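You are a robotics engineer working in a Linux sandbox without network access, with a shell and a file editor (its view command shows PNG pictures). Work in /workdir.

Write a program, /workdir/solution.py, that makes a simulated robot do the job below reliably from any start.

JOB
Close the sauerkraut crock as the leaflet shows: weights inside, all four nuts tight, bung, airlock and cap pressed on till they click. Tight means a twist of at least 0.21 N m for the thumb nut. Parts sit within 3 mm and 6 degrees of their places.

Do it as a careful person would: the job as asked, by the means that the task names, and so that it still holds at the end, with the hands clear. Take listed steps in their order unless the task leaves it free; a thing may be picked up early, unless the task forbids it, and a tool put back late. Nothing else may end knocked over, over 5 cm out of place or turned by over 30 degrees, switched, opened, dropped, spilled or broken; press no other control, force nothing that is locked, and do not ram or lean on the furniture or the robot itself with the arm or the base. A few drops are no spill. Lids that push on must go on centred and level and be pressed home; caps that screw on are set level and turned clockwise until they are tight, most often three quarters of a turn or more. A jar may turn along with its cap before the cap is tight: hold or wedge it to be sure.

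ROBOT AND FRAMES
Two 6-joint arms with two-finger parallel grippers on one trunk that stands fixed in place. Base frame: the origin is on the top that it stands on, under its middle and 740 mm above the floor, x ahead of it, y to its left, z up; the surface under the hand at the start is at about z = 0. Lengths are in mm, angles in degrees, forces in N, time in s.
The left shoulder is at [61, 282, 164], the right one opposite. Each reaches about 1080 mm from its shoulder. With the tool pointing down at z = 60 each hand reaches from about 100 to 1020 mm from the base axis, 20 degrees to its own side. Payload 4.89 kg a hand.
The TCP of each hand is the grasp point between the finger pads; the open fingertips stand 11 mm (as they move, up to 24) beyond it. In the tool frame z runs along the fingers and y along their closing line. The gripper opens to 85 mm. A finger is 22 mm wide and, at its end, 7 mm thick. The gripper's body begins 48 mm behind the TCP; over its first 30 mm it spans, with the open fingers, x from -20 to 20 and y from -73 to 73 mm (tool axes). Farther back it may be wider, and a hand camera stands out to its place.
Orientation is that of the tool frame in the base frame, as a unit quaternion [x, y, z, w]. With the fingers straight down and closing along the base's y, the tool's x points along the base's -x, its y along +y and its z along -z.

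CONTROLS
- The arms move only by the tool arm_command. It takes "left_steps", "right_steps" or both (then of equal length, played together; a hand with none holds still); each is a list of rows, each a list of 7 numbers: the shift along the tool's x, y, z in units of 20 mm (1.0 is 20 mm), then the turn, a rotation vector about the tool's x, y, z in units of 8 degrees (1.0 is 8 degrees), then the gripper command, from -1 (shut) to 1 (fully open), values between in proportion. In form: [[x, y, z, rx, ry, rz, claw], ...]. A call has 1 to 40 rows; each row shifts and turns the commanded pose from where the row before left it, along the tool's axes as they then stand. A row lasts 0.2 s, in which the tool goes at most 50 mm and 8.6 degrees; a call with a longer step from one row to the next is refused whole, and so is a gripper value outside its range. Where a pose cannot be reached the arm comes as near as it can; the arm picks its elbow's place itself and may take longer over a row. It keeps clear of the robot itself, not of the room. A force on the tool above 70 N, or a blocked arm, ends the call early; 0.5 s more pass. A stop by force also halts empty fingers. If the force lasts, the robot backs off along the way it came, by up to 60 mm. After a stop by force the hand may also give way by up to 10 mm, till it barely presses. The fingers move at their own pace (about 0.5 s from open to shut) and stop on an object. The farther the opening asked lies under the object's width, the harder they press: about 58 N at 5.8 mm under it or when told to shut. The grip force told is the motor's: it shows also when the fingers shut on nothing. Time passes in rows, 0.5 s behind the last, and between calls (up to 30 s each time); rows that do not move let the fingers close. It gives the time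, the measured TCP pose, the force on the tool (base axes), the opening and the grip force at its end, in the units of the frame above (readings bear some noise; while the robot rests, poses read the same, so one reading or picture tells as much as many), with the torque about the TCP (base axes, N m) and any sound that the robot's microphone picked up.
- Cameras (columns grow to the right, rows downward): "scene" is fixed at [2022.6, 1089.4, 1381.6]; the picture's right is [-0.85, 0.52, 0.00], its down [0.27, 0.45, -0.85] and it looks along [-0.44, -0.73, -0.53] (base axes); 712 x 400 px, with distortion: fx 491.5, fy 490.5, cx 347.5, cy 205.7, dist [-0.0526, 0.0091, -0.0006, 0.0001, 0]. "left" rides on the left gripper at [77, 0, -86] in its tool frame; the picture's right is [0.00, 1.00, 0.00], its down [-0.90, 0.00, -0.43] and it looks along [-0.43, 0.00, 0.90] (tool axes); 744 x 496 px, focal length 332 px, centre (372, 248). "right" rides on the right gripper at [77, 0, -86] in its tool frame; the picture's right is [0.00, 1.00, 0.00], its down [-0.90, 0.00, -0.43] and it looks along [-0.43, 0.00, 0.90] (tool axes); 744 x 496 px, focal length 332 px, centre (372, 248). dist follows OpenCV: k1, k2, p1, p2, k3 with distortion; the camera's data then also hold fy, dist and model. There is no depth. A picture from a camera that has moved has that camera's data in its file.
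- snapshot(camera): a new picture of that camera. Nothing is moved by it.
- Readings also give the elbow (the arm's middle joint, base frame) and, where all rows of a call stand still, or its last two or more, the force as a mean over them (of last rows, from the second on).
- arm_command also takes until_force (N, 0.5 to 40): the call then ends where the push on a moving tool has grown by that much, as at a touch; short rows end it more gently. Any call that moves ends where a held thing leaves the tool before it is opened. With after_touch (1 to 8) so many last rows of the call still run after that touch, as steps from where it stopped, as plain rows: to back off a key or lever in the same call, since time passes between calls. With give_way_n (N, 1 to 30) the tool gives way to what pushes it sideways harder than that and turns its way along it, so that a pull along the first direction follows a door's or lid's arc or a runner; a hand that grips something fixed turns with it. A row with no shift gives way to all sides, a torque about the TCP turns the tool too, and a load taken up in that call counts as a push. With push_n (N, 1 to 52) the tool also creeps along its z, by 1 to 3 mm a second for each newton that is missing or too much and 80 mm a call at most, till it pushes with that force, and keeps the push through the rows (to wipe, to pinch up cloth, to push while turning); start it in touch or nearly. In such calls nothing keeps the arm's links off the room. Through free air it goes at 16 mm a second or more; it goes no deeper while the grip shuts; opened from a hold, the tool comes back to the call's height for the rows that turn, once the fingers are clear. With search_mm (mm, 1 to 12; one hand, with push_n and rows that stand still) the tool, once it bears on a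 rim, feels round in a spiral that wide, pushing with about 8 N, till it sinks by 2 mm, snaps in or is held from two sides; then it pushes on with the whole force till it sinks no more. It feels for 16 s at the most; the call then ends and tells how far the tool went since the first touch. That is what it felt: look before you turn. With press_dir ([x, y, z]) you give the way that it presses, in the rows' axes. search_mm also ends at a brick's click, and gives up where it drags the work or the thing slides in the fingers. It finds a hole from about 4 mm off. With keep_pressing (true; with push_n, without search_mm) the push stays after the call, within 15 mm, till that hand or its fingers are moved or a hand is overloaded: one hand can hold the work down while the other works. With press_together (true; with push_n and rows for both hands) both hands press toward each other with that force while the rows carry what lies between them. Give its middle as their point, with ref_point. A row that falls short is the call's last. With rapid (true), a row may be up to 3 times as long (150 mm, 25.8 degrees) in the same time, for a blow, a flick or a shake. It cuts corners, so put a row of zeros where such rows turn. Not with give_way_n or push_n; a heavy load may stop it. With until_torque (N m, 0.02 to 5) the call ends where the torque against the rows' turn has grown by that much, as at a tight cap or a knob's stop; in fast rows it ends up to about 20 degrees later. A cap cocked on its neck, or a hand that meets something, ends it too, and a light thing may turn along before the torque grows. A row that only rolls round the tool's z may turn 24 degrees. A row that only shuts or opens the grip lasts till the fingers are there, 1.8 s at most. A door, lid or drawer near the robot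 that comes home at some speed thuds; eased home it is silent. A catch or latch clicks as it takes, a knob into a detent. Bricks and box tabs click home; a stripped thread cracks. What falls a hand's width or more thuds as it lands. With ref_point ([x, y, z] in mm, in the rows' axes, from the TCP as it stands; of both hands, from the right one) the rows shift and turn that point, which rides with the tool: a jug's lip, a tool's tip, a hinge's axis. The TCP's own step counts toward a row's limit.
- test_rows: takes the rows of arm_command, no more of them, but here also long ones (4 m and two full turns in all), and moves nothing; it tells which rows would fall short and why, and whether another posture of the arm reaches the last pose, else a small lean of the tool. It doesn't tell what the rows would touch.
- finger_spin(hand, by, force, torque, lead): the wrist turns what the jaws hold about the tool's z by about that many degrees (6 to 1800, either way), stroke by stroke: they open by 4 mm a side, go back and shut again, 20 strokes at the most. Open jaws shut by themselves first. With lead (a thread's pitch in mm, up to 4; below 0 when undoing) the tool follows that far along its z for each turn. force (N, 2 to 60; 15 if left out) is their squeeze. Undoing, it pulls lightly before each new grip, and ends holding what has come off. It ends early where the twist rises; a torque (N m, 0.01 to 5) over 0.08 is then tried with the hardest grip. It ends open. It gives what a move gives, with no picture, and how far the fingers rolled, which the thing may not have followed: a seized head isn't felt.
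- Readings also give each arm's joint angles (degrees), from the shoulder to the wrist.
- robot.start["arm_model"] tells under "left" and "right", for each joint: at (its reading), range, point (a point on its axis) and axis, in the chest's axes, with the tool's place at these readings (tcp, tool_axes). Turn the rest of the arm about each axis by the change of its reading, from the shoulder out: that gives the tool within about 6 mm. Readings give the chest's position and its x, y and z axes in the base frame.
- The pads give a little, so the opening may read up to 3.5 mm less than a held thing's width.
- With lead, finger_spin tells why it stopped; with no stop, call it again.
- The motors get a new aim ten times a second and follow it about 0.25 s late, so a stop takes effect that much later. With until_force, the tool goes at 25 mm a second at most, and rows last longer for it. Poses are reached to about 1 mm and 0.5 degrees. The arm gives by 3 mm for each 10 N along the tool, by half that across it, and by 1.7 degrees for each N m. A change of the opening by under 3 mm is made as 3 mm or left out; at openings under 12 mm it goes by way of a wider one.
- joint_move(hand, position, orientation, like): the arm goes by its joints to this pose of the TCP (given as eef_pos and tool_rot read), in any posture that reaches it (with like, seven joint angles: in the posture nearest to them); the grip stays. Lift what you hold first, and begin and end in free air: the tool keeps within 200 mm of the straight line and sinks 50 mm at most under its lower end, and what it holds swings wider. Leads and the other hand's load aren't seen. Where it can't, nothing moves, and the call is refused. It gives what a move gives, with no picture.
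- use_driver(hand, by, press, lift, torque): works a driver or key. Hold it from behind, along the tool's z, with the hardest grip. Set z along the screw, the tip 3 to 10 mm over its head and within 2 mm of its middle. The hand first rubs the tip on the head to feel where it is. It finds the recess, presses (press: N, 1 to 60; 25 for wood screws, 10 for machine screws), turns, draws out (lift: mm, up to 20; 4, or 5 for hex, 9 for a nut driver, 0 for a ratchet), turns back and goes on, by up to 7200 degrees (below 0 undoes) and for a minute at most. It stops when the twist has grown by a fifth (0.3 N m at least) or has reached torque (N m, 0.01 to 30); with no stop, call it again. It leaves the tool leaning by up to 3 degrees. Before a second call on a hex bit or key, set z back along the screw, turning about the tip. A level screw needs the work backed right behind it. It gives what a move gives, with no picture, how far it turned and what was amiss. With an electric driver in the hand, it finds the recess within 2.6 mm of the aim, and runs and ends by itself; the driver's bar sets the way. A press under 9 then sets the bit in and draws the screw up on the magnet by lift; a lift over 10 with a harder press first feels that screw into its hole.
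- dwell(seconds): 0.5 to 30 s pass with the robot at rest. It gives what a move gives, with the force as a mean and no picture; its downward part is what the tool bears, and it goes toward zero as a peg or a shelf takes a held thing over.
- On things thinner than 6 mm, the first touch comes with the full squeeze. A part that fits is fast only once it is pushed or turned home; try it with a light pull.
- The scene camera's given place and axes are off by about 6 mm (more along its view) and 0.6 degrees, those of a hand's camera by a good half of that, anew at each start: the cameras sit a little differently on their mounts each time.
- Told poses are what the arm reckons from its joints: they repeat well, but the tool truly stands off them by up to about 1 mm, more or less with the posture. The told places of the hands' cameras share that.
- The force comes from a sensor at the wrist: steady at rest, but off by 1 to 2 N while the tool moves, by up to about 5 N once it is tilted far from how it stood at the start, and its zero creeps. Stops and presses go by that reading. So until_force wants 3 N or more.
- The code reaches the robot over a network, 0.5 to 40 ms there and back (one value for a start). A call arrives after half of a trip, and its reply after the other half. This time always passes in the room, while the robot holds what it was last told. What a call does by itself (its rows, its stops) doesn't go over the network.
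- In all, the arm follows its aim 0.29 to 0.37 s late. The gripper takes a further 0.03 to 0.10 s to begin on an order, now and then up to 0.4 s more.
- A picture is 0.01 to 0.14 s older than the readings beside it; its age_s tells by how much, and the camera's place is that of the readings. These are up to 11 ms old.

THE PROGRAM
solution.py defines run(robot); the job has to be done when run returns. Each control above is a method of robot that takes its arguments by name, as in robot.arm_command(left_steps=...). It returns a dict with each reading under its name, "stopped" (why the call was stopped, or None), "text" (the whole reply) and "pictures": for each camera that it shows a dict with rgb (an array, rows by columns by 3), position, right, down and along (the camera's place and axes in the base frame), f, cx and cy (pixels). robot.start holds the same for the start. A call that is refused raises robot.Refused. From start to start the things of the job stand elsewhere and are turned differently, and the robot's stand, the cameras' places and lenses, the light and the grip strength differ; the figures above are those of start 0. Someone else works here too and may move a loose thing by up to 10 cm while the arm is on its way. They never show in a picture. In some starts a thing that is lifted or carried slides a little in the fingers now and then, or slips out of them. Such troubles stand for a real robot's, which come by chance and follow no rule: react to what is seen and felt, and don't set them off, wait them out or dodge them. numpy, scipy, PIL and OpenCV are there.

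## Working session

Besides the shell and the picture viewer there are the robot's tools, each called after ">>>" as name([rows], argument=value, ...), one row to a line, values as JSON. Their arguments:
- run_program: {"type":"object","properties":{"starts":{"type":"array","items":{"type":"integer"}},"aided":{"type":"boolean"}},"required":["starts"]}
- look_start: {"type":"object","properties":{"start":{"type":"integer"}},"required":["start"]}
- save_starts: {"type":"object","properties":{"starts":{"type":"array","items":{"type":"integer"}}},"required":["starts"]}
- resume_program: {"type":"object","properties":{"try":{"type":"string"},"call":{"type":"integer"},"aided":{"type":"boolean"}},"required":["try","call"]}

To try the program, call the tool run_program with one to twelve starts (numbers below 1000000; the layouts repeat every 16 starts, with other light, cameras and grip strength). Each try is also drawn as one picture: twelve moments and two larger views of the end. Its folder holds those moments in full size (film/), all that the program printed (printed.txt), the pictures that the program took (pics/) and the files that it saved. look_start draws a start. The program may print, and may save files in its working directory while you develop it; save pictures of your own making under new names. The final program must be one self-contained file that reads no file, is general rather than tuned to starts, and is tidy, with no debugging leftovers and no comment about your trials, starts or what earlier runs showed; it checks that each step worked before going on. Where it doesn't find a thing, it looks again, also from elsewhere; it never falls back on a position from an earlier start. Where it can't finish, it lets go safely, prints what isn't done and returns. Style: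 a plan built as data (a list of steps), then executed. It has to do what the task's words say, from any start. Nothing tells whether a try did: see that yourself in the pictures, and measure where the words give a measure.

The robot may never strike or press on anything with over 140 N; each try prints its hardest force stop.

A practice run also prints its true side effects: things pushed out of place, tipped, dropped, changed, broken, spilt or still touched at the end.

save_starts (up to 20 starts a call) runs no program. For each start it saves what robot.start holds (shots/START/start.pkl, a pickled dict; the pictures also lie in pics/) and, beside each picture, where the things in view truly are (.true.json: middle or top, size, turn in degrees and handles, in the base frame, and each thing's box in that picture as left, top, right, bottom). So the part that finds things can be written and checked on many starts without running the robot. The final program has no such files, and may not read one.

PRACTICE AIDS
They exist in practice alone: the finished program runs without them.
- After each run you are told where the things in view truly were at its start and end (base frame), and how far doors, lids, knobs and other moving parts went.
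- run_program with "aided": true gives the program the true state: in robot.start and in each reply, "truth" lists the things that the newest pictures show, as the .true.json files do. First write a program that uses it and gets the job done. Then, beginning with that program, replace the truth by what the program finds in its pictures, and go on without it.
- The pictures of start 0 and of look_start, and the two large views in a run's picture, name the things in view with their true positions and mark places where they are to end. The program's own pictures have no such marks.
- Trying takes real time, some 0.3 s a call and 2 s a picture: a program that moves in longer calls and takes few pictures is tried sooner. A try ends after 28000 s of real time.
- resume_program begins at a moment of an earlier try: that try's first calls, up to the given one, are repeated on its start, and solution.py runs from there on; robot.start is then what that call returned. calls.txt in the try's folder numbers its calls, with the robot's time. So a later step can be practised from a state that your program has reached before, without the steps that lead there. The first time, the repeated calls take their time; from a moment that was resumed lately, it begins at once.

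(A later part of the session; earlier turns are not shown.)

```bash
cd /workdir; wc -l src/*.py; cat src/70_job.py src/80_plan.py
```

```text
   99 src/10_geometry.py
  136 src/20_shapes.py
  153 src/30_parts.py
  167 src/40_fit.py
  159 src/45_find.py
  215 src/50_arm.py
  130 src/60_room.py
  445 src/70_job.py
   48 src/80_plan.py
 1552 total
# ---------------------------------------------------------------- the work

STOCK = (["tray"], ["stand", "weight", "gasket", "lid"], ["cap", "float", "nut", "cup", "bung"])
LEVEL = np.array([6, 6, 6, 0, 0, 10.0])
SPOTS = range(-120, 121, 20)
AWKWARD = 25.0
LID_TOP = 149.0
TIGHT, SNUG = 0.3, 0.08
PRESSES = (20, 28, 36, 43, 50)


@dataclass(frozen=True, eq=False)
class Place:
    """Where a part belongs in the crock's frame. It is aimed by its base.

    It is let go rest mm above its seat, and then sinks by drop mm. One that fits closely is felt into place.
    Fingers that press it home are pad mm apart.
    """
    kind: str
    seat: Pose
    base: str
    rest: float = 0.0
    drop: float = 0.0
    close: bool = False
    pad: float = 0.0

    @property
    def height(self):
        """The height at which the part stays once it is let go."""
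        return self.seat.p[2] + self.rest - self.drop


class Job:
    """The two arms, what they know of the table, and what they can do."""

    def __init__(self, robot):
        self.arms = [Arm(robot, side) for side in ("left", "right")]
        self.active, self.errand, self.grasp, self.failed = None, None, None, []
        self.crock, self.others, self.fitted, self.surveys, self.calibrated = None, [], {}, 0, False

    # ------------------------------------------------------------ knowing

    @property
    def stack(self):
        """The crock and all that is fitted to it."""
        return [self.crock, *self.fitted.values()] if self.crock else []

    @property
    def landmark(self):
        """What shows best of the stack."""
        return next((thing for thing in self.stack if thing.kind == "lid"), self.crock)

    @property
    def top(self):
        things = [thing for thing in self.stack + self.others if thing.kind != "leaflet"]
        return max(thing.pose(thing.shape.skin)[:, 2].max() for thing in things) if self.crock else 300.0

    @property
    def clicked(self):
        return any(arm.clicked for arm in self.arms)

    def bodies(self, without):
        return [thing.body for thing in self.stack if thing is not without]

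    def room(self, arm, without=None):
        other = self.arms[arm is self.arms[0]]
        return Room(arm, other, [thing for thing in self.stack + self.others if thing is not without], self.top + 25)

    def seats(self, place):
        """The poses at which a part is let go, one for each turn at which it fits."""
        seat = (self.crock.pose @ place.seat).shifted(place.rest * Z)
        return [seat @ upright(0, 0, 0, yaw) for yaw in np.arange(0, 360, KINDS[place.kind].period or 15)]

    def nearest_seat(self, place, pose):
        return min(self.seats(place), key=lambda seat: np.linalg.norm(seat.twist_to(pose)[3:]))

    def misfit(self, place, part, height):
        """How far a part is from its place at that height, as a share of what is allowed."""
        seat = self.nearest_seat(place, part.pose)
        shift = part.middle - seat.shifted((height - seat.p[2]) * Z)(part.shape.middle)
        twist = abs(wrap(part.pose.yaw - seat.yaw)) * (KINDS[place.kind].period > 60)
        note(f"  {place.kind}: off by {np.round(shift, 1)}, tilt {part.pose.tilt:.1f}, turn {twist:.1f} ({part.score:.2f})")
        return max(np.linalg.norm(shift[:2]) / 3, abs(shift[2]) / 3.5, part.pose.tilt / 6, twist / 6)

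    def mark(self, place, part):
        """Counts a part as fitted."""
        part.pose = self.nearest_seat(place, part.pose).shifted(-place.drop * Z)
        self.fitted[place] = part

    def shift_stack(self, base, pose):
        """Moves the crock and all on it so that one of them comes to this pose."""
        period = KINDS[base.kind].period
        yaw = wrap(pose.yaw - base.pose.yaw, period) if period else 0.0
        change = upright(*pose.p[:2], 0, yaw) @ upright(*-base.pose.p[:2], 0)
        for thing in self.stack:
            thing.pose = change @ thing.pose

    def track(self, name, views):
        """Corrects the crock's place by how the views show that part of it."""
        base = next(thing for thing in self.stack if thing.kind == name)
        pose, score = fit(base.shape, base.pose, views, FLAT, REACHES, self.bodies(base))
        note(f"  track {name} {np.round(base.pose.twist_to(pose)[[0, 1, 5]], 1)} ({score:.2f})")
        if score < SURE:
            raise Setback(f"the {name} is not where it was")
        self.shift_stack(base, pose)

    # ------------------------------------------------------------ moving

    def travel(self, arm, goal):
        """Takes a hand over a pose, at a height that clears the crock, with the other hand out of the way."""
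        if self.active not in (None, arm):
            self.park(self.active)
        self.active, room = arm, self.room(arm)
        arm.follow(room.route(room.raised(goal)))

    def park(self, arm):
        arm.follow(self.room(arm).route(pointing((290, 310 * arm.sign, 650))))
        self.active, arm.parked = None, arm.bulk

    def approach(self, arm, pose):
        """Looks from above a pose, feels its way down to it and looks again."""
        self.travel(arm, pose)
        arm.open_wide()
        views = [arm.look()]
        if arm.feel(pose, 8):
            raise Setback("something is in the way")
        return views + [arm.look()]

    def gaze(self, arm, point, azimuth, slant, distance):
        """A view of a point from about that side."""
        room = self.room(arm)
        poses = [room.raised(arm.gazing(point, azimuth + off, slant, distance)) for off in (0, 15, -15, 30, -30, 60, -60)]
        self.travel(arm, min(poses, key=lambda pose: room.cost(pose, FULL_OPENING) + poses.index(pose)))
        arm.open_wide()
        return arm.look()

    # ------------------------------------------------------------ looking

    def survey(self):
        """Looks over the table and round the crock, each time from other places, and finds everything anew."""
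        aside = (0, 1, -1)[self.surveys % 3]
        self.surveys += 1
        back, wide = [], []
        for arm in self.arms:
            for views, pose in ((back, pointing((420, 220 * arm.sign, 400), 0, 45)),
                                (wide, pointing((500 + 50 * aside, (290 - 70 * abs(aside)) * arm.sign, 410), 25 * aside, 12))):
                self.travel(arm, pose)
                arm.open_wide()
                views.append(arm.look())
            self.park(arm)
            if not self.calibrated:
                arm.mount = back[-1].mount = mount_from_fingers(wide[-1])
        self.others = choose(find("leaflet", back, []), [])
        self.find_crock(wide)
        views = wide + self.walk_round(20 * aside)
        if not self.fitted:
            self.crock.pose = label_side(self.crock.pose, views)
        self.take_stock(views)

    def find_crock(self, views):
        """Finds the crock; a part that has fallen on it may hide it, and then it counts as unmoved."""
        base = self.landmark
        name, floor = (base.kind, base.pose.p[2]) if base else ("crock", 0.0)
        seen = choose(find(name, views, self.others, floor=floor), [])
        if seen and base:
            self.shift_stack(base, seen[0].pose)
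        elif seen:
            self.crock = seen[0]
        elif not base:
            raise Setback("the crock is not to be seen")

    def walk_round(self, aside):
        """Views of the crock from all round; the first time, they show how the cameras truly sit."""
        views = []
        for arm in self.arms:
            own = [self.gaze(arm, self.crock.pose(90 * Z), arm.sign * side + aside, slant, distance)
                   for side, slant, distance in ((170, 42, 320), (110, 30, 270), (45, 42, 320))]
            self.find_crock(own)
            if not self.calibrated:
                arm.mount, self.crock.pose = calibrate(own, self.crock.pose)
                for view in own:
                    view.mount = arm.mount
                    self.track("crock", [view])
            views += own
        self.calibrated = True
        return views

    def take_stock(self, views):
        """Finds the loose things. A part of the kind last handled may also have fallen on the crock, or into place."""
        place = self.errand
        for names in STOCK:
            known = self.stack + self.others
            wanted = [name for name in names if sum(thing.kind == name for thing in known) < KINDS[name].count]
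            seen = [thing for name in wanted for thing in find(name, views, known)]
            if place and place.kind in wanted:
                for floor in (place.height, LID_TOP if self.landmark.kind == "lid" else place.height + 20):
                    seen += find(place.kind, views, self.others, square(self.crock.pose.p, 110), floor, self.stack)
            self.others += choose(seen, self.others + [thing for thing in self.stack if thing.kind in wanted])
        for part in list(self.others):
            if place and place not in self.fitted and part.kind == place.kind and self.misfit(place, part, place.height) < 2:
                self.others.remove(part)
                self.mark(place, part)

    def recognise(self, part, views):
        """Finds a loose part again in close views, also if it has been moved."""
        known = [thing for thing in self.stack + self.others if thing is not part]
        if part.pose.p[2] > 60:
            found, least = [refit(part.kind, part.pose, views, LOOSE, solids(known))], CLEAR
        else:
            found, least = find(part.kind, views, known, square(part.middle, 140)), SURE
        seen = max(found, key=score_of, default=None)
        note(f"  recognised {seen and (seen.pose.p, seen.pose.tilt, seen.score)}")
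        if seen is None or seen.score < least:
            self.others.remove(part)
            raise Setback(f"the {part.kind} is not where it was")
        part.pose, part.score = seen.pose, seen.score

    def inspect(self, place):
        """The part at a place as it shows from two sides, and whether it sits there."""
        part, arm = self.fitted[place], self.active or self.arms[0]
        views = [self.gaze(arm, part.middle, arm.sign * side, 30, 190) for side in (165, 75)]
        self.track(place.base, views)
        guesses = [part.pose @ upright(0, 0, 0, yaw) for yaw in ((0, 20, 40) if place.kind == "nut" else (0,))]
        seen = settle(place.kind, guesses, views, self.bodies(part), LEVEL)
        return seen, self.misfit(place, seen, part.pose.p[2]) < 1 and seen.score > SURE

    def confirm(self, place):
        """Checks that a part which has been fastened is home."""
        self.fitted[place].pose.p[2] = place.seat.p[2]
        if not self.inspect(place)[1]:
            raise Setback(f"the {place.kind} is not home")

    # ------------------------------------------------------------ handling

    def plan_grasp(self, part, seats):
        """The cost and the handiest grasp with either arm; those like a failed one count as awkward."""
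        return min((best_grasp(self.room(arm, part), part, seats, self.failed) for arm in self.arms), key=first_of)

    def clearing(self, part, seats):
        """The free resting pose on the nearest tray from which a part would go on to a seat best, and at what cost."""
        others = [thing for thing in self.stack + self.others if thing is not part]
        points = np.vstack([thing.pose(thing.shape.skin) for thing in others])
        trays = sorted((thing for thing in others if thing.kind == "tray"), key=lambda tray: gap(tray, part))
        spots = np.array([tray.pose((x, y, 0)) for tray in trays[:1] for x in SPOTS for y in SPOTS]).reshape(-1, 3)
        free = cKDTree(points[points[:, 2] > TRAY_FLOOR + 2, :2]).query(spots[:, :2])[0]
        order = np.argsort(np.linalg.norm(spots - self.crock.pose.p, axis=1) / 10 - np.minimum(free, 70))
        tilt = max(rest for rest in KINDS[part.kind].rests if rest <= min(90, part.pose.tilt + 15))
        rests = [lying(part.shape, tilt, azimuth, spot, TRAY_FLOOR)
                 for spot in spots[order[:5:2]] for azimuth in range(0, 360, 60 if tilt else 360)]
        rooms = [self.room(arm, part) for arm in self.arms]
        costs = [min(best_grasp(room, Thing(part.kind, rest), seats)[0] for room in rooms) for rest in rests]
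        return min(zip(costs, rests), key=first_of, default=(np.inf, part.pose))

    def fetch(self, place):
        """Takes a loose part for this place after a close look at it. One that lies badly is first laid better."""
        for _ in range(5):
            parts = [thing for thing in self.others if thing.kind == place.kind]
            if not parts:
                raise Setback(f"no {place.kind} is to be seen")
            part, seats, direct = max(parts, key=lambda thing: thing.score + thing.pose.p[2] / 100), self.seats(place), True
            cost, grasp = self.plan_grasp(part, seats)
            note(f"  cost {cost:.1f}")
            if cost > AWKWARD and KINDS[part.kind].colour:
                later, rest = self.clearing(part, seats)
                rests = [rest @ upright(0, 0, 0, yaw) for yaw in range(0, 360, 15)]
                first, detour = self.plan_grasp(part, rests)
                if first + later + 5 < cost:
                    grasp, seats, direct = detour, rests, False
            if grasp is None:
                raise Setback(f"the {place.kind} cannot be taken as it lies")
            self.grasp = grasp
            self.recognise(part, self.approach(grasp.arm, grasp.hover))
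            _, grasp = best_grasp(self.room(grasp.arm, part), part, seats, self.failed, near=grasp)
            if grasp:
                arm = self.take(grasp)
                if direct:
                    return arm
                self.set_down(arm, best_seat(self.room(arm), part.kind, arm.hold, seats)[1], Z)
        raise Setback(f"the {place.kind} keeps looking different")

    def take(self, grasp):
        """Grips a part, sees how it sits in the fingers and lifts it."""
        arm, part, grip = grasp.arm, grasp.part, KINDS[grasp.part.kind].grip
        self.grasp = grasp
        self.failed.append(grasp)
        arm.glide(grasp.hover)
        arm.grip(grip.opening)
        if arm.feel(grasp.pose, 5, shift=4) and np.linalg.norm(arm.pose.p - grasp.pose.p) > 2:
            raise Setback(f"the fingers met something on their way to the {part.kind}")
        arm.grip(grip.squeeze)
        if not -4 < arm.width - grip.width < 3:
            arm.grip(grip.opening)
            raise Setback(f"the fingers missed the {part.kind}")
        self.others.remove(part)
        view = arm.look()
        (flat, kept), (free, moved) = (fit(part.shape, part.pose, [view], spread, REACHES, self.bodies(None))
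                                       for spread in (FLAT, LOOSE))
        note(f"  gripped {np.round(part.pose.twist_to(flat), 1)} ({kept:.2f}) {np.round(flat.twist_to(free), 1)} ({moved:.2f})")
        arm.held, arm.hold = part, (free if moved > kept + 0.2 else flat).inv() @ view.tool
        arm.sight = arm.in_hand(view, arm.hold.inv())
        if arm.feel(grasp.pose.shifted(20 * grasp.way), 20):
            self.others.append(self.let_go(arm, grasp.way))
            raise Setback(f"the {part.kind} is stuck")
        self.failed.pop()
        arm.glide(grasp.hover, 10)
        return arm

    def let_go(self, arm, way=Z):
        """Opens the fingers a little and draws back; gives the part, with the pose at which it was left."""
        part, arm.held = arm.held, None
        part.pose = arm.measured @ arm.hold.inv()
        arm.grip(KINDS[part.kind].grip.opening)
        arm.glide(arm.pose.shifted(HOVER * way), 12)
        return part

    def set_down(self, arm, pose, way):
        """Brings a held part to a pose of the tool along a way, and lets go where it rests."""
        hover = pose.shifted(HOVER * way)
        if not alike(arm.pose, pose, 3):
            self.travel(arm, hover)
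            if not arm.feel(hover, 5):
                arm.feel(pose.shifted(-4 * Z), 4, shift=3)
        self.others.append(self.let_go(arm, way))

    def aim(self, arm, place):
        """Brings a held part over its place, sees how both stand, and gives the tool's pose for letting go."""
        part = arm.held
        cost, pose = best_seat(self.room(arm), part.kind, arm.hold, self.seats(place))
        if cost == np.inf:
            raise Setback(f"the {part.kind} cannot reach its place as it is held")
        hover = pose.shifted((self.top + 14 - (pose @ arm.hold.inv()).p[2]) * Z)
        self.travel(arm, hover.shifted(40 * Z - 35 * hover.R[:, 0]))
        views = [arm.look()]
        arm.glide(hover)
        views.append(arm.look())
        arm.follow_slide(views[-1])
        for view in views:
            view.load = [(part.shape, view.tool @ arm.hold.inv())]
        self.track(place.base, views)
        held = arm.pose @ arm.hold.inv()
        goal = self.nearest_seat(place, held)
        arm.glide(goal.shifted((held.p[2] - goal.p[2]) * Z) @ arm.hold, 10)
        return goal @ arm.hold

    def install(self, place):
        """Fetches a part, feels it into its place and lets go."""
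        arm = self.fetch(place)
        for hand in self.arms:
            hand.clicked = False
        goal = self.aim(arm, place)
        touched = arm.feel(goal.shifted(8 * Z), 4, shift=3) or arm.feel(goal.shifted(-5 * Z), 4, shift=2)
        if touched and (place.close or arm.measured.p[2] > goal.p[2] + 3):
            arm.push(10, search_mm=3)
        note(f"  touch at {arm.measured.p[2] - goal.p[2]:.1f}")
        if not touched or not -6 < arm.measured.p[2] - goal.p[2] < 3.5:
            raise Setback(f"the {place.kind} does not go to its place")
        self.mark(place, self.let_go(arm))

    def reach_down(self, place, low, opening):
        """Brings an empty, upright hand over a fitted part; gives its pose with the fingertips low mm up the part."""
        part = self.fitted[place]

        def poses():
            return [pointing(part.pose.p + (low + finger_reach(opening)) * Z, yaw) for yaw in range(0, 360, 30)]

        options = [(room.cost(pose, opening) + (room.arm is not self.active), room.arm, index)
                   for room in (self.room(arm, part) for arm in self.arms) for index, pose in enumerate(poses())]
        cost, arm, index = min(options, key=first_of)
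        if cost == np.inf:
            raise Setback(f"the {place.kind} is out of reach")
        self.track(place.base, self.approach(arm, poses()[index].shifted(45 * Z)))
        arm.glide(poses()[index].shifted(45 * Z))
        arm.grip(opening)
        return arm, poses()[index]

    def turn_nut(self, place, by, torque):
        """Screws a nut down by so many degrees at most; tells how far it went and whether it met the torque."""
        nut, grip = self.fitted[place], KINDS["nut"].grip
        arm, pose = self.reach_down(place, grip.lows[0], grip.opening)
        if arm.feel(pose, 5, shift=4) and arm.measured.p[2] > pose.p[2] + 3:
            raise Setback("the fingers met something on their way to the nut")
        rolled, met = arm.spin(by, torque)
        nut.pose.p[2] = max(place.seat.p[2], nut.pose.p[2] - rolled / 360)
        print(f"  nut turned by {rolled:.0f} degrees" + f", to {torque} N m" * met)
        arm.grip(grip.opening + 4)
        arm.glide(arm.pose.shifted(HOVER * Z))
        return rolled, met

    def recover(self):
        """Lets go safely, and takes both hands out of the way."""
        arm = self.active
        if arm and arm.held:
            self.set_down(arm, self.grasp.pose, self.grasp.way)
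        if arm:
            arm.play([arm.pose.shifted(5 * Z)])
            self.park(arm)

    # ------------------------------------------------------------ the steps

    def put(self, place):
        """Sets a part at its place, unless it is there, and sets it anew if it sits badly."""
        if place is not self.errand:
            self.errand, self.failed = place, []
        for _ in range(3):
            if place not in self.fitted:
                self.install(place)
            seen, sits = self.inspect(place)
            if sits:
                return
            del self.fitted[place]
            if seen.score < CLEAR:
                break
            self.others.append(seen)
        raise Setback(f"the {place.kind} is not at its place")

    def start_nut(self, place):
        """Sets a nut on its stud and runs it most of the way down."""
        self.put(place)
        self.turn_nut(place, 360 * (self.fitted[place].pose.p[2] - place.seat.p[2] - 1.5), SNUG)

    def tighten(self, places):
        """Tightens the nuts crosswise, round after round, until none of them gives any more."""
        for _ in range(4):
            results = [self.turn_nut(place, 1400, TIGHT) for place in places]
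            if all(met and rolled < 30 for rolled, met in results):
                break
        else:
            raise Setback("the nuts do not stay tight")
        for place in places:
            self.confirm(place)

    def press_on(self, place):
        """Sets a part at its place and presses it home with the fingertips, harder and harder till it clicks."""
        self.put(place)
        if not self.clicked:
            arm, pose = self.reach_down(place, self.fitted[place].shape.bounds[1, 2], place.pad)
            if not arm.feel(pose.shifted(-8 * Z), 4, shift=3):
                raise Setback(f"the fingers missed the {place.kind}")
            for force in itertools.takewhile(lambda _: not self.clicked, PRESSES):
                arm.push(force)
            arm.play(line(arm.pose, pose.shifted(HOVER * Z), 20))
        self.confirm(place)
        print("  it clicked home" if self.clicked else f"  no click was heard, but it is home after {PRESSES[-1]} N")


# ---------------------------------------------------------------- the plan

WEIGHTS = [Place("weight", upright(0, 0, 88, yaw), "crock") for yaw in (0, 180)]
GASKET = Place("gasket", upright(0, 0, 130), "crock", rest=2.5, drop=2.5)
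LID = Place("lid", upright(0, 0, 137), "crock")
NUTS = [Place("nut", Pose(stud + LID_TOP * Z), "lid", rest=6, close=True) for stud in STUDS]
BUNG = Place("bung", upright(0, 0, 154), "lid", rest=2.5, close=True, pad=12)
CUP = Place("cup", upright(0, 0, 157), "lid", rest=2, close=True, pad=23)
FLOAT = Place("float", upright(0, 0, 195), "cup", rest=14, drop=14)
CAP = Place("cap", upright(0, 0, 223), "cup", rest=1.5, close=True, pad=16)

PLAN = [
    ("find the crock and its parts", Job.survey),
    *[(f"put weight {n} in the crock", Job.put, place) for n, place in enumerate(WEIGHTS, 1)],
    ("lay the gasket on the rim", Job.put, GASKET),
    ("set the lid over the studs", Job.put, LID),
    *[(f"start nut {n} on its stud", Job.start_nut, place) for n, place in enumerate(NUTS, 1)],
    ("tighten the four nuts", Job.tighten, NUTS),
    ("press the bung into the lid", Job.press_on, BUNG),
    ("press the airlock cup into the bung", Job.press_on, CUP),
    ("put the float in the cup", Job.put, FLOAT),
    ("press the cap onto the cup", Job.press_on, CAP),
]
ATTEMPTS = 5


def carry_out(job, name, action, *arguments):
    """Does one step, looking again after each setback; tells whether it got done."""
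    print(name)
    for attempt in range(ATTEMPTS):
        try:
            if attempt:
                job.recover()
                if action is not Job.survey:
                    job.survey()
            action(job, *arguments)
            return True
        except Setback as setback:
            print(f"  setback: {setback}")
    return False


def run(robot):
    job = Job(robot)
    undone = list(itertools.dropwhile(lambda step: carry_out(job, *step), PLAN))
    with contextlib.suppress(Setback):
        job.recover()
    print("NOT DONE: " + "; ".join(name for name, *_ in undone) if undone else "The crock is closed.")
```

```bash
cd /workdir; cat src/50_arm.py src/60_room.py
```

```text
# ---------------------------------------------------------------- the arms

DOWN = np.diag([-1.0, 1.0, -1.0])
JOINTS = [0, 1, 3, 4, 5, 6]
ROW_SHIFT, ROW_TURN = 40.0, 8.0
IN_HAND = np.array([8, 1, 8, 2, 12, 3.0])


class Setback(Exception):
    """Something did not go as planned; the step may be tried again."""


def pointing(point, yaw=0.0, pitch=0.0):
    """A pose of the tool with its fingers down, pitched toward its camera."""
    return Pose(point, turn(Z, yaw) @ turn(Y, pitch) @ DOWN)


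def line(start, goal, shift=ROW_SHIFT):
    """The poses after each row of a straight move."""
    twist = start.twist_to(goal)
    count = 1 + int(max(np.linalg.norm(twist[:3]) / shift, np.linalg.norm(twist[3:]) / ROW_TURN))
    return [start.nudged(twist * (i + 1) / count) for i in range(count)]


def sweep(start, goal, extra, bow):
    """The poses of a move that changes lean and roll evenly. It rolls extra degrees more, and bows ahead by bow mm."""
    leans = [swing(-Z, pose.axis) for pose in (start, goal)]
    rolls = [Pose(R=lean.T @ pose.R @ DOWN).yaw for lean, pose in zip(leans, (start, goal))]
    roll = wrap(rolls[1] - rolls[0])
    roll -= np.copysign(extra, roll)
    first, last = rotvec(leans[0]), rotvec(leans[1])
    count = 1 + int(max((np.linalg.norm(goal.p - start.p) + np.pi * bow) / ROW_SHIFT,
                        (abs(roll) + np.linalg.norm(last - first)) / ROW_TURN))
    return [Pose(start.p + t * (goal.p - start.p) + bow * np.sin(np.pi * t) * X,
                 turn(first + t * (last - first)) @ turn(Z, rolls[0] + t * roll) @ DOWN)
            for t in np.arange(1, count + 1) / count]


class Chain:
    """Kinematics and bulk of one arm, from the model that the robot tells."""

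    UPPER_ARM = 11

    def __init__(self, model, chest):
        self.at = np.array(model["at"])[JOINTS]
        self.limits = np.array(model["range"])[JOINTS]
        self.points = chest(np.array(model["point"])[JOINTS])
        self.axes = unit(np.array(model["axis"])[JOINTS]) @ chest.R.T
        self.cross = np.cross(self.axes[:, None], -np.eye(3))
        self.tool = chest @ Pose(model["tcp"], Rotation.from_matrix(np.array(model["tool_axes"]).T).as_matrix())
        base, shoulder, elbow, wrist1, wrist2, flange = self.points
        inward, wrist3 = unit(shoulder - base), flange - 100 * self.tool.axis
        rods = [(1, shoulder, shoulder + 12 * inward, 60, 2), (1, shoulder, elbow + 131 * inward, 54, 9),
                (2, elbow, wrist1, 62, 11), (2, wrist1 - 15 * inward, wrist2, 60, 5),
                (3, wrist2 + 0.2 * (wrist2 - wrist3), wrist3, 58, 5),
                (4, wrist3 - 20 * self.tool.axis, wrist3 + 25 * self.tool.axis, 56, 3)]
        self.wrist = Pose(wrist3, self.tool.R)
        self.rods = [(link, np.linspace(a, b, count)) for link, a, b, _, count in rods]
        self.radii = np.concatenate([np.full(count, radius) for *_, radius, count in rods])

    def frames(self, q):
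        a = np.radians(q - self.at)[:, None, None]
        turns = np.eye(3) + np.sin(a) * self.cross + (1 - np.cos(a)) * (self.cross @ self.cross)
        return list(itertools.accumulate((Pose(p - R @ p, R) for p, R in zip(self.points, turns)), Pose.__matmul__))

    def balls(self, q):
        """Balls (x, y, z, radius) that cover the links, beginning with the upper arm."""
        frames = self.frames(q)
        return np.c_[np.vstack([frames[link](points) for link, points in self.rods]), self.radii]

    def solve(self, goal, q):
        """The joint angles nearest to q that put the tool at the goal, or None."""
        goal = goal @ self.tool.inv() @ self.wrist
        for _ in range(25):
            frames = self.frames(q)
            wrist = frames[-1] @ self.wrist
            miss = wrist.twist_to(goal)
            if np.abs(miss).max() < 0.3:
                return q
            axes = np.array([frame.R @ axis for frame, axis in zip(frames, self.axes)])
            levers = wrist.p - [frame(point) for frame, point in zip(frames, self.points)]
            rates = np.c_[np.radians(np.cross(axes, levers)), axes].T
            step = np.linalg.solve(rates.T @ rates + 1e-3 * np.eye(6), rates.T @ miss)
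            q = q + step * min(1.0, 30 / np.abs(step).max())
        return None

    def allows(self, q, margin=0.0):
        """Whether the joints keep within their ranges, with neither elbow nor wrist stretched out."""
        return (q is not None and (q > self.limits[:, 0] + margin).all() and (q < self.limits[:, 1] - margin).all()
                and q[2] > 15 + margin and abs(q[4] - 90) < 75 - margin)

    def posture(self, goal):
        """The arm's usual, elbow-up posture for this pose, or None."""
        plain = Pose(goal.p, swing(-Z, goal.axis) @ DOWN)
        q = self.solve(plain, np.array([10.0, 10.0, 110.0, 120.0, 90.0, 10.0]))
        if q is None:
            return None
        roll = rotvec(plain.R.T @ goal.R)[2] * np.sign(self.axes[5] @ self.tool.axis)
        q = np.r_[q[:5], wrap(q[5] + roll)]
        return q if self.allows(q, margin=10) else None


class Arm:
    """One arm with its gripper and camera. hold is the tool's pose in the frame of the part that it holds."""

    def __init__(self, robot, side):
        start = robot.start
        self.robot, self.side, self.sign = robot, side, 1 if side == "left" else -1
        self.chain = Chain(start["arm_model"][side], Pose(start["chest position"], np.array(start["chest axes"]).T))
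        self.opening, self.mount, self.clicked = FULL_OPENING, Pose(), False
        self.held = self.hold = self.sight = None
        self.take_in(start)
        self.camera = self.pose.inv() @ View(start["pictures"][side], self.mount, self.pose, self.width).told
        self.parked = self.bulk

    def take_in(self, reply, aim=None):
        """Notes the readings of a reply, and tells why its call was stopped."""
        stopped = reply["stopped"] or ""
        self.measured = Pose(reply[self.side + "_eef_pos"], Rotation.from_quat(reply[self.side + "_tool_rot"]).as_matrix())
        on_aim = aim is not None and not stopped and alike(aim, self.measured, 1.5)
        self.pose = aim if on_aim else self.measured
        self.q = np.array(reply[self.side + "_joint angles"])[JOINTS]
        self.width = reply[self.side + "_width"]
        self.clicked |= "snap" in reply["text"]
        if self.held and ("left the tool" in stopped or self.width < KINDS[self.held.kind].grip.width / 2
                          or reply[self.side + "_gripper_force"] < 2):
            lost, self.held = self.held, None
            raise Setback(f"the {lost.kind} slipped out of the fingers")
        return stopped

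    def play(self, poses, **options):
        """Runs through the poses, one to a row, and tells why it was stopped."""
        claw = float(np.clip(2 * self.opening / FULL_OPENING - 1, -1, 1))
        for first in range(0, len(poses), 40):
            batch = poses[first:first + 40]
            steps = [a.inv() @ b for a, b in zip([self.pose] + batch, batch)]
            rows = [[*(step.p / 20).tolist(), *(rotvec(step.R) / 8).tolist(), claw] for step in steps]
            stopped = self.take_in(self.robot.arm_command(**{self.side + "_steps": rows}, **options), batch[-1])
            if stopped:
                return stopped
        return ""

    def follow(self, poses):
        if self.play(poses) or np.linalg.norm(self.pose.p - poses[-1].p) > 8:
            raise Setback(f"the {self.side} arm was held up")

    def glide(self, goal, shift=20.0):
        self.follow(line(self.pose, goal, shift))

    def feel(self, goal, force, shift=5.0):
        """Goes slowly toward the goal, and tells whether it touched something on the way."""
        return bool(self.play(line(self.pose, goal, shift), until_force=force))

    def push(self, force, **options):
        """Presses straight down with this force."""
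        self.play([self.pose] * 8, push_n=force, press_dir=(-self.pose.R[2]).tolist(), **options)

    def grip(self, opening):
        self.opening = opening
        self.play([self.pose])

    def open_wide(self):
        if self.width < FULL_OPENING - 2:
            self.grip(FULL_OPENING)

    def spin(self, by, torque):
        """Screws the nut between the fingers down. Tells how far they rolled, and whether the torque was met."""
        rolled = 0.0
        while by - rolled > 30:
            reply = self.robot.finger_spin(hand=self.side, by=min(by - rolled, 1800), lead=1.0, torque=torque)
            stopped = self.take_in(reply)
            stroke = float(re.search(r"fingers rolled:\s*(\S+)", reply["text"])[1])
            rolled += stroke
            if "torque asked" in stopped:
                return rolled, True
            if stopped or stroke < 1:
                raise Setback(f"the nut did not turn well ({stopped})")
        return rolled, False

    def look(self):
        view = View(self.robot.snapshot(camera=self.side)["pictures"][self.side], self.mount, None, self.width)
        self.pose = view.tool = view.told @ self.camera.inv()
        return view

    def in_hand(self, view, guess):
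        """The pose in the tool's frame at which a view shows the held part."""
        pose, score = fit(self.held.shape, view.tool @ guess, [view], IN_HAND, (12, *REACHES), frame=view.tool)
        note(f"  in hand {np.round(guess.twist_to(view.tool.inv() @ pose), 1)} ({score:.2f})")
        if score < SURE:
            raise Setback(f"the {self.held.kind} sits badly in the fingers")
        return view.tool.inv() @ pose

    def follow_slide(self, view):
        """Corrects the hold where a view shows the held part otherwise than it showed when it was taken."""
        sight, skin = self.in_hand(view, self.sight), self.held.shape.skin
        if np.abs(sight(skin) - self.sight(skin)).max() > 1.2:
            self.hold, self.sight = self.hold @ self.sight @ sight.inv(), sight

    def gazing(self, point, azimuth, slant, distance):
        """The tool's pose at which the camera looks at a point from that side, slant degrees off the vertical."""
        R = pointing(point, azimuth + 180, angle(self.camera.axis, Z) - slant).R
        return Pose(point - R @ self.camera(distance * Z), R)

    @property
    def hand(self):
        """Balls in the tool's frame that cover the gripper and what it holds."""
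        balls = gripper_balls(round(self.width))
        return np.vstack([balls, load_balls(self.held, self.hold)]) if self.held else balls

    @property
    def bulk(self):
        """Balls that cover the whole arm as it stands."""
        return np.vstack([self.chain.balls(self.q), placed(self.hand, self.pose)])


# ---------------------------------------------------------------- planning moves

HOVER = 70.0
STEEPEST = 62.0


def lean_cost(pose):
    lean = angle(pose.axis, -Z)
    return lean / 15 + (lean / 30) ** 2 if lean < STEEPEST else np.inf


class Room:
    """What one arm has to keep clear of: the table, the things on it and the other, parked arm."""

    def __init__(self, arm, other, things, ceiling):
        self.arm, self.ceiling, self.costs = arm, ceiling, {}
        points = np.vstack([thing.pose(thing.shape.skin) for thing in things] + [np.zeros((1, 3))])
        self.tree = cKDTree(points, balanced_tree=False, compact_nodes=False)
        self.other = other.parked[other.parked[:, 3] > 12]

    def gaps(self, balls):
        """How far each ball is from touching anything."""
        centres = balls[:, :3]
        things = self.tree.query(centres, distance_upper_bound=balls[:, 3].max() + 25)[0]
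        other = (distance.cdist(centres, self.other[:, :3]) - self.other[:, 3]).min(1) - 20
        return np.minimum.reduce([things, other, centres[:, 2]]) - balls[:, 3]

    def posture_cost(self, q):
        """How awkward a posture is. The upper arm is bulky and its model rough, so it is only steered away."""
        if q is None:
            return np.inf
        upper, lower = np.split(self.gaps(self.arm.chain.balls(q)), [Chain.UPPER_ARM])
        if lower.min() < 0:
            return np.inf
        return (max(0.0, 8 - upper.min()) / 7) ** 2 + (q[5] / 140) ** 4 + (30 / q[2]) ** 2

    def cost(self, pose, opening, way=Z, load=None):
        """How awkward it is to come to a pose along a way, and to leave again with a load; infinite if impossible."""
        key = np.round(np.r_[pose.p, 100 * pose.R.ravel(), 9 * way, opening]).tobytes()
        if key not in self.costs:
            self.costs[key] = self._cost(pose, gripper_balls(round(opening)), way, load)
        return self.costs[key]

    def _cost(self, pose, hand, way, load):
        if lean_cost(pose) == np.inf:
            return np.inf
        steps = [pose.shifted(share * HOVER * way) for share in (0, 0.17, 0.35, 0.65, 1)]
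        steps += line(steps[-1], self.raised(steps[-1], 30))
        gaps = self.gaps(np.vstack([placed(hand, step) for step in steps])).reshape(len(steps), -1).min(0)
        if gaps.min() < 0 or load is not None and self.gaps(np.vstack([placed(load, step) for step in steps[2:]])).min() < 2:
            return np.inf
        postures = [self.posture_cost(self.arm.chain.posture(step)) for step in (steps[0], steps[-1])]
        return lean_cost(pose) + 0.15 * np.exp(-gaps / 3).sum() + max(postures)

    def raised(self, pose, extra=0.0):
        """The pose, lifted as far as needed to take the hand and its load above the ceiling."""
        balls = placed(self.arm.hand, pose)
        return pose.shifted(max(0.0, self.ceiling + extra - (balls[:, 2] - balls[:, 3]).min()) * Z)

    def route(self, goal):
        """The poses of a free way to a goal above the ceiling, if need be higher up or bowed away from the robot."""
        for lift, bow, roll in itertools.product((0, 60, 140), (0, 90, 160), (0, 360)):
            first, last = self.raised(self.arm.pose, lift), self.raised(goal, lift)
            rise, across = line(self.arm.pose, first, 25), sweep(first, last, roll, bow) + line(last, goal)
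            if self.passable(rise, across):
                return rise + across
        raise Setback(f"the {self.arm.side} arm has no free way")

    def passable(self, rise, across):
        chain, hand, q = self.arm.chain, self.arm.hand, self.arm.q
        for pose in rise + across:
            q = chain.solve(pose, q)
            if not chain.allows(q, -2 if pose in rise else 0):
                return False
            if pose in across and (self.gaps(placed(hand, pose)).min() < 5 or self.posture_cost(q) == np.inf):
                return False
        return True


@functools.cache
def holds(name):
    """The poses of the tool, in a part's frame, at which the pads take it, each with a cost."""
    grip, found = KINDS[name].grip, []
    for low, lean in itertools.product(grip.lows, {sign * lean for lean in grip.leans for sign in (1, -1)}):
        R = pointing(Z, 0, lean).R
        tip = (low + PAD_HALF * abs(R[0, 2])) * Z + 6 * R[0, 2] * X
        pose = Pose(tip - finger_reach(grip.width) * R[:, 2], R)
        found += [(2 * grip.lows.index(low), upright(0, 0, 0, 15 * spin) @ upright(0, grip.offset, 0, flip) @ pose)
                  for spin in range(grip.spins) for flip in (0, 180)]
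    return found


@dataclass(frozen=True)
class Grasp:
    """A way to take a part: the tool's pose on it, and the direction in which it comes and goes."""
    arm: Arm
    part: Thing
    pose: Pose
    way: np.ndarray

    @property
    def hover(self):
        return self.pose.shifted(HOVER * self.way)


def best_seat(room, name, hold, seats):
    """The cost and the tool's pose of the handiest way to set a held part on one of the seats."""
    return min(((room.cost(seat @ hold, KINDS[name].grip.opening), seat @ hold) for seat in seats), key=first_of)


def best_grasp(room, part, seats, failed=(), near=None):
    """The cost and the handiest grasp from which the part can go on to a seat; with near, one close to that grasp."""
    picks = []
    for extra, hold in holds(part.kind):
        pose = part.pose @ hold
        if near is None or alike(near.pose, pose, 12):
            for way in (-pose.axis, Z):
                load = load_balls(part, hold) if angle(way, Z) > 10 else None
                cost = extra + room.cost(pose, KINDS[part.kind].grip.opening, way, load)
                if cost < np.inf:
                    cost += sum(1 + 3 * alike(old.pose, pose, 20) for old in failed if old.arm is room.arm)
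                    picks.append((cost + angle(way, -pose.axis) / 30, hold, Grasp(room.arm, part, pose, way)))
                    break
    best = np.inf, None
    for cost, hold, grasp in sorted(picks, key=first_of):
        if cost + lean_cost(hold) < best[0]:
            best = min(best, (cost + best_seat(room, part.kind, hold, seats)[0], grasp), key=first_of)
    return best
```

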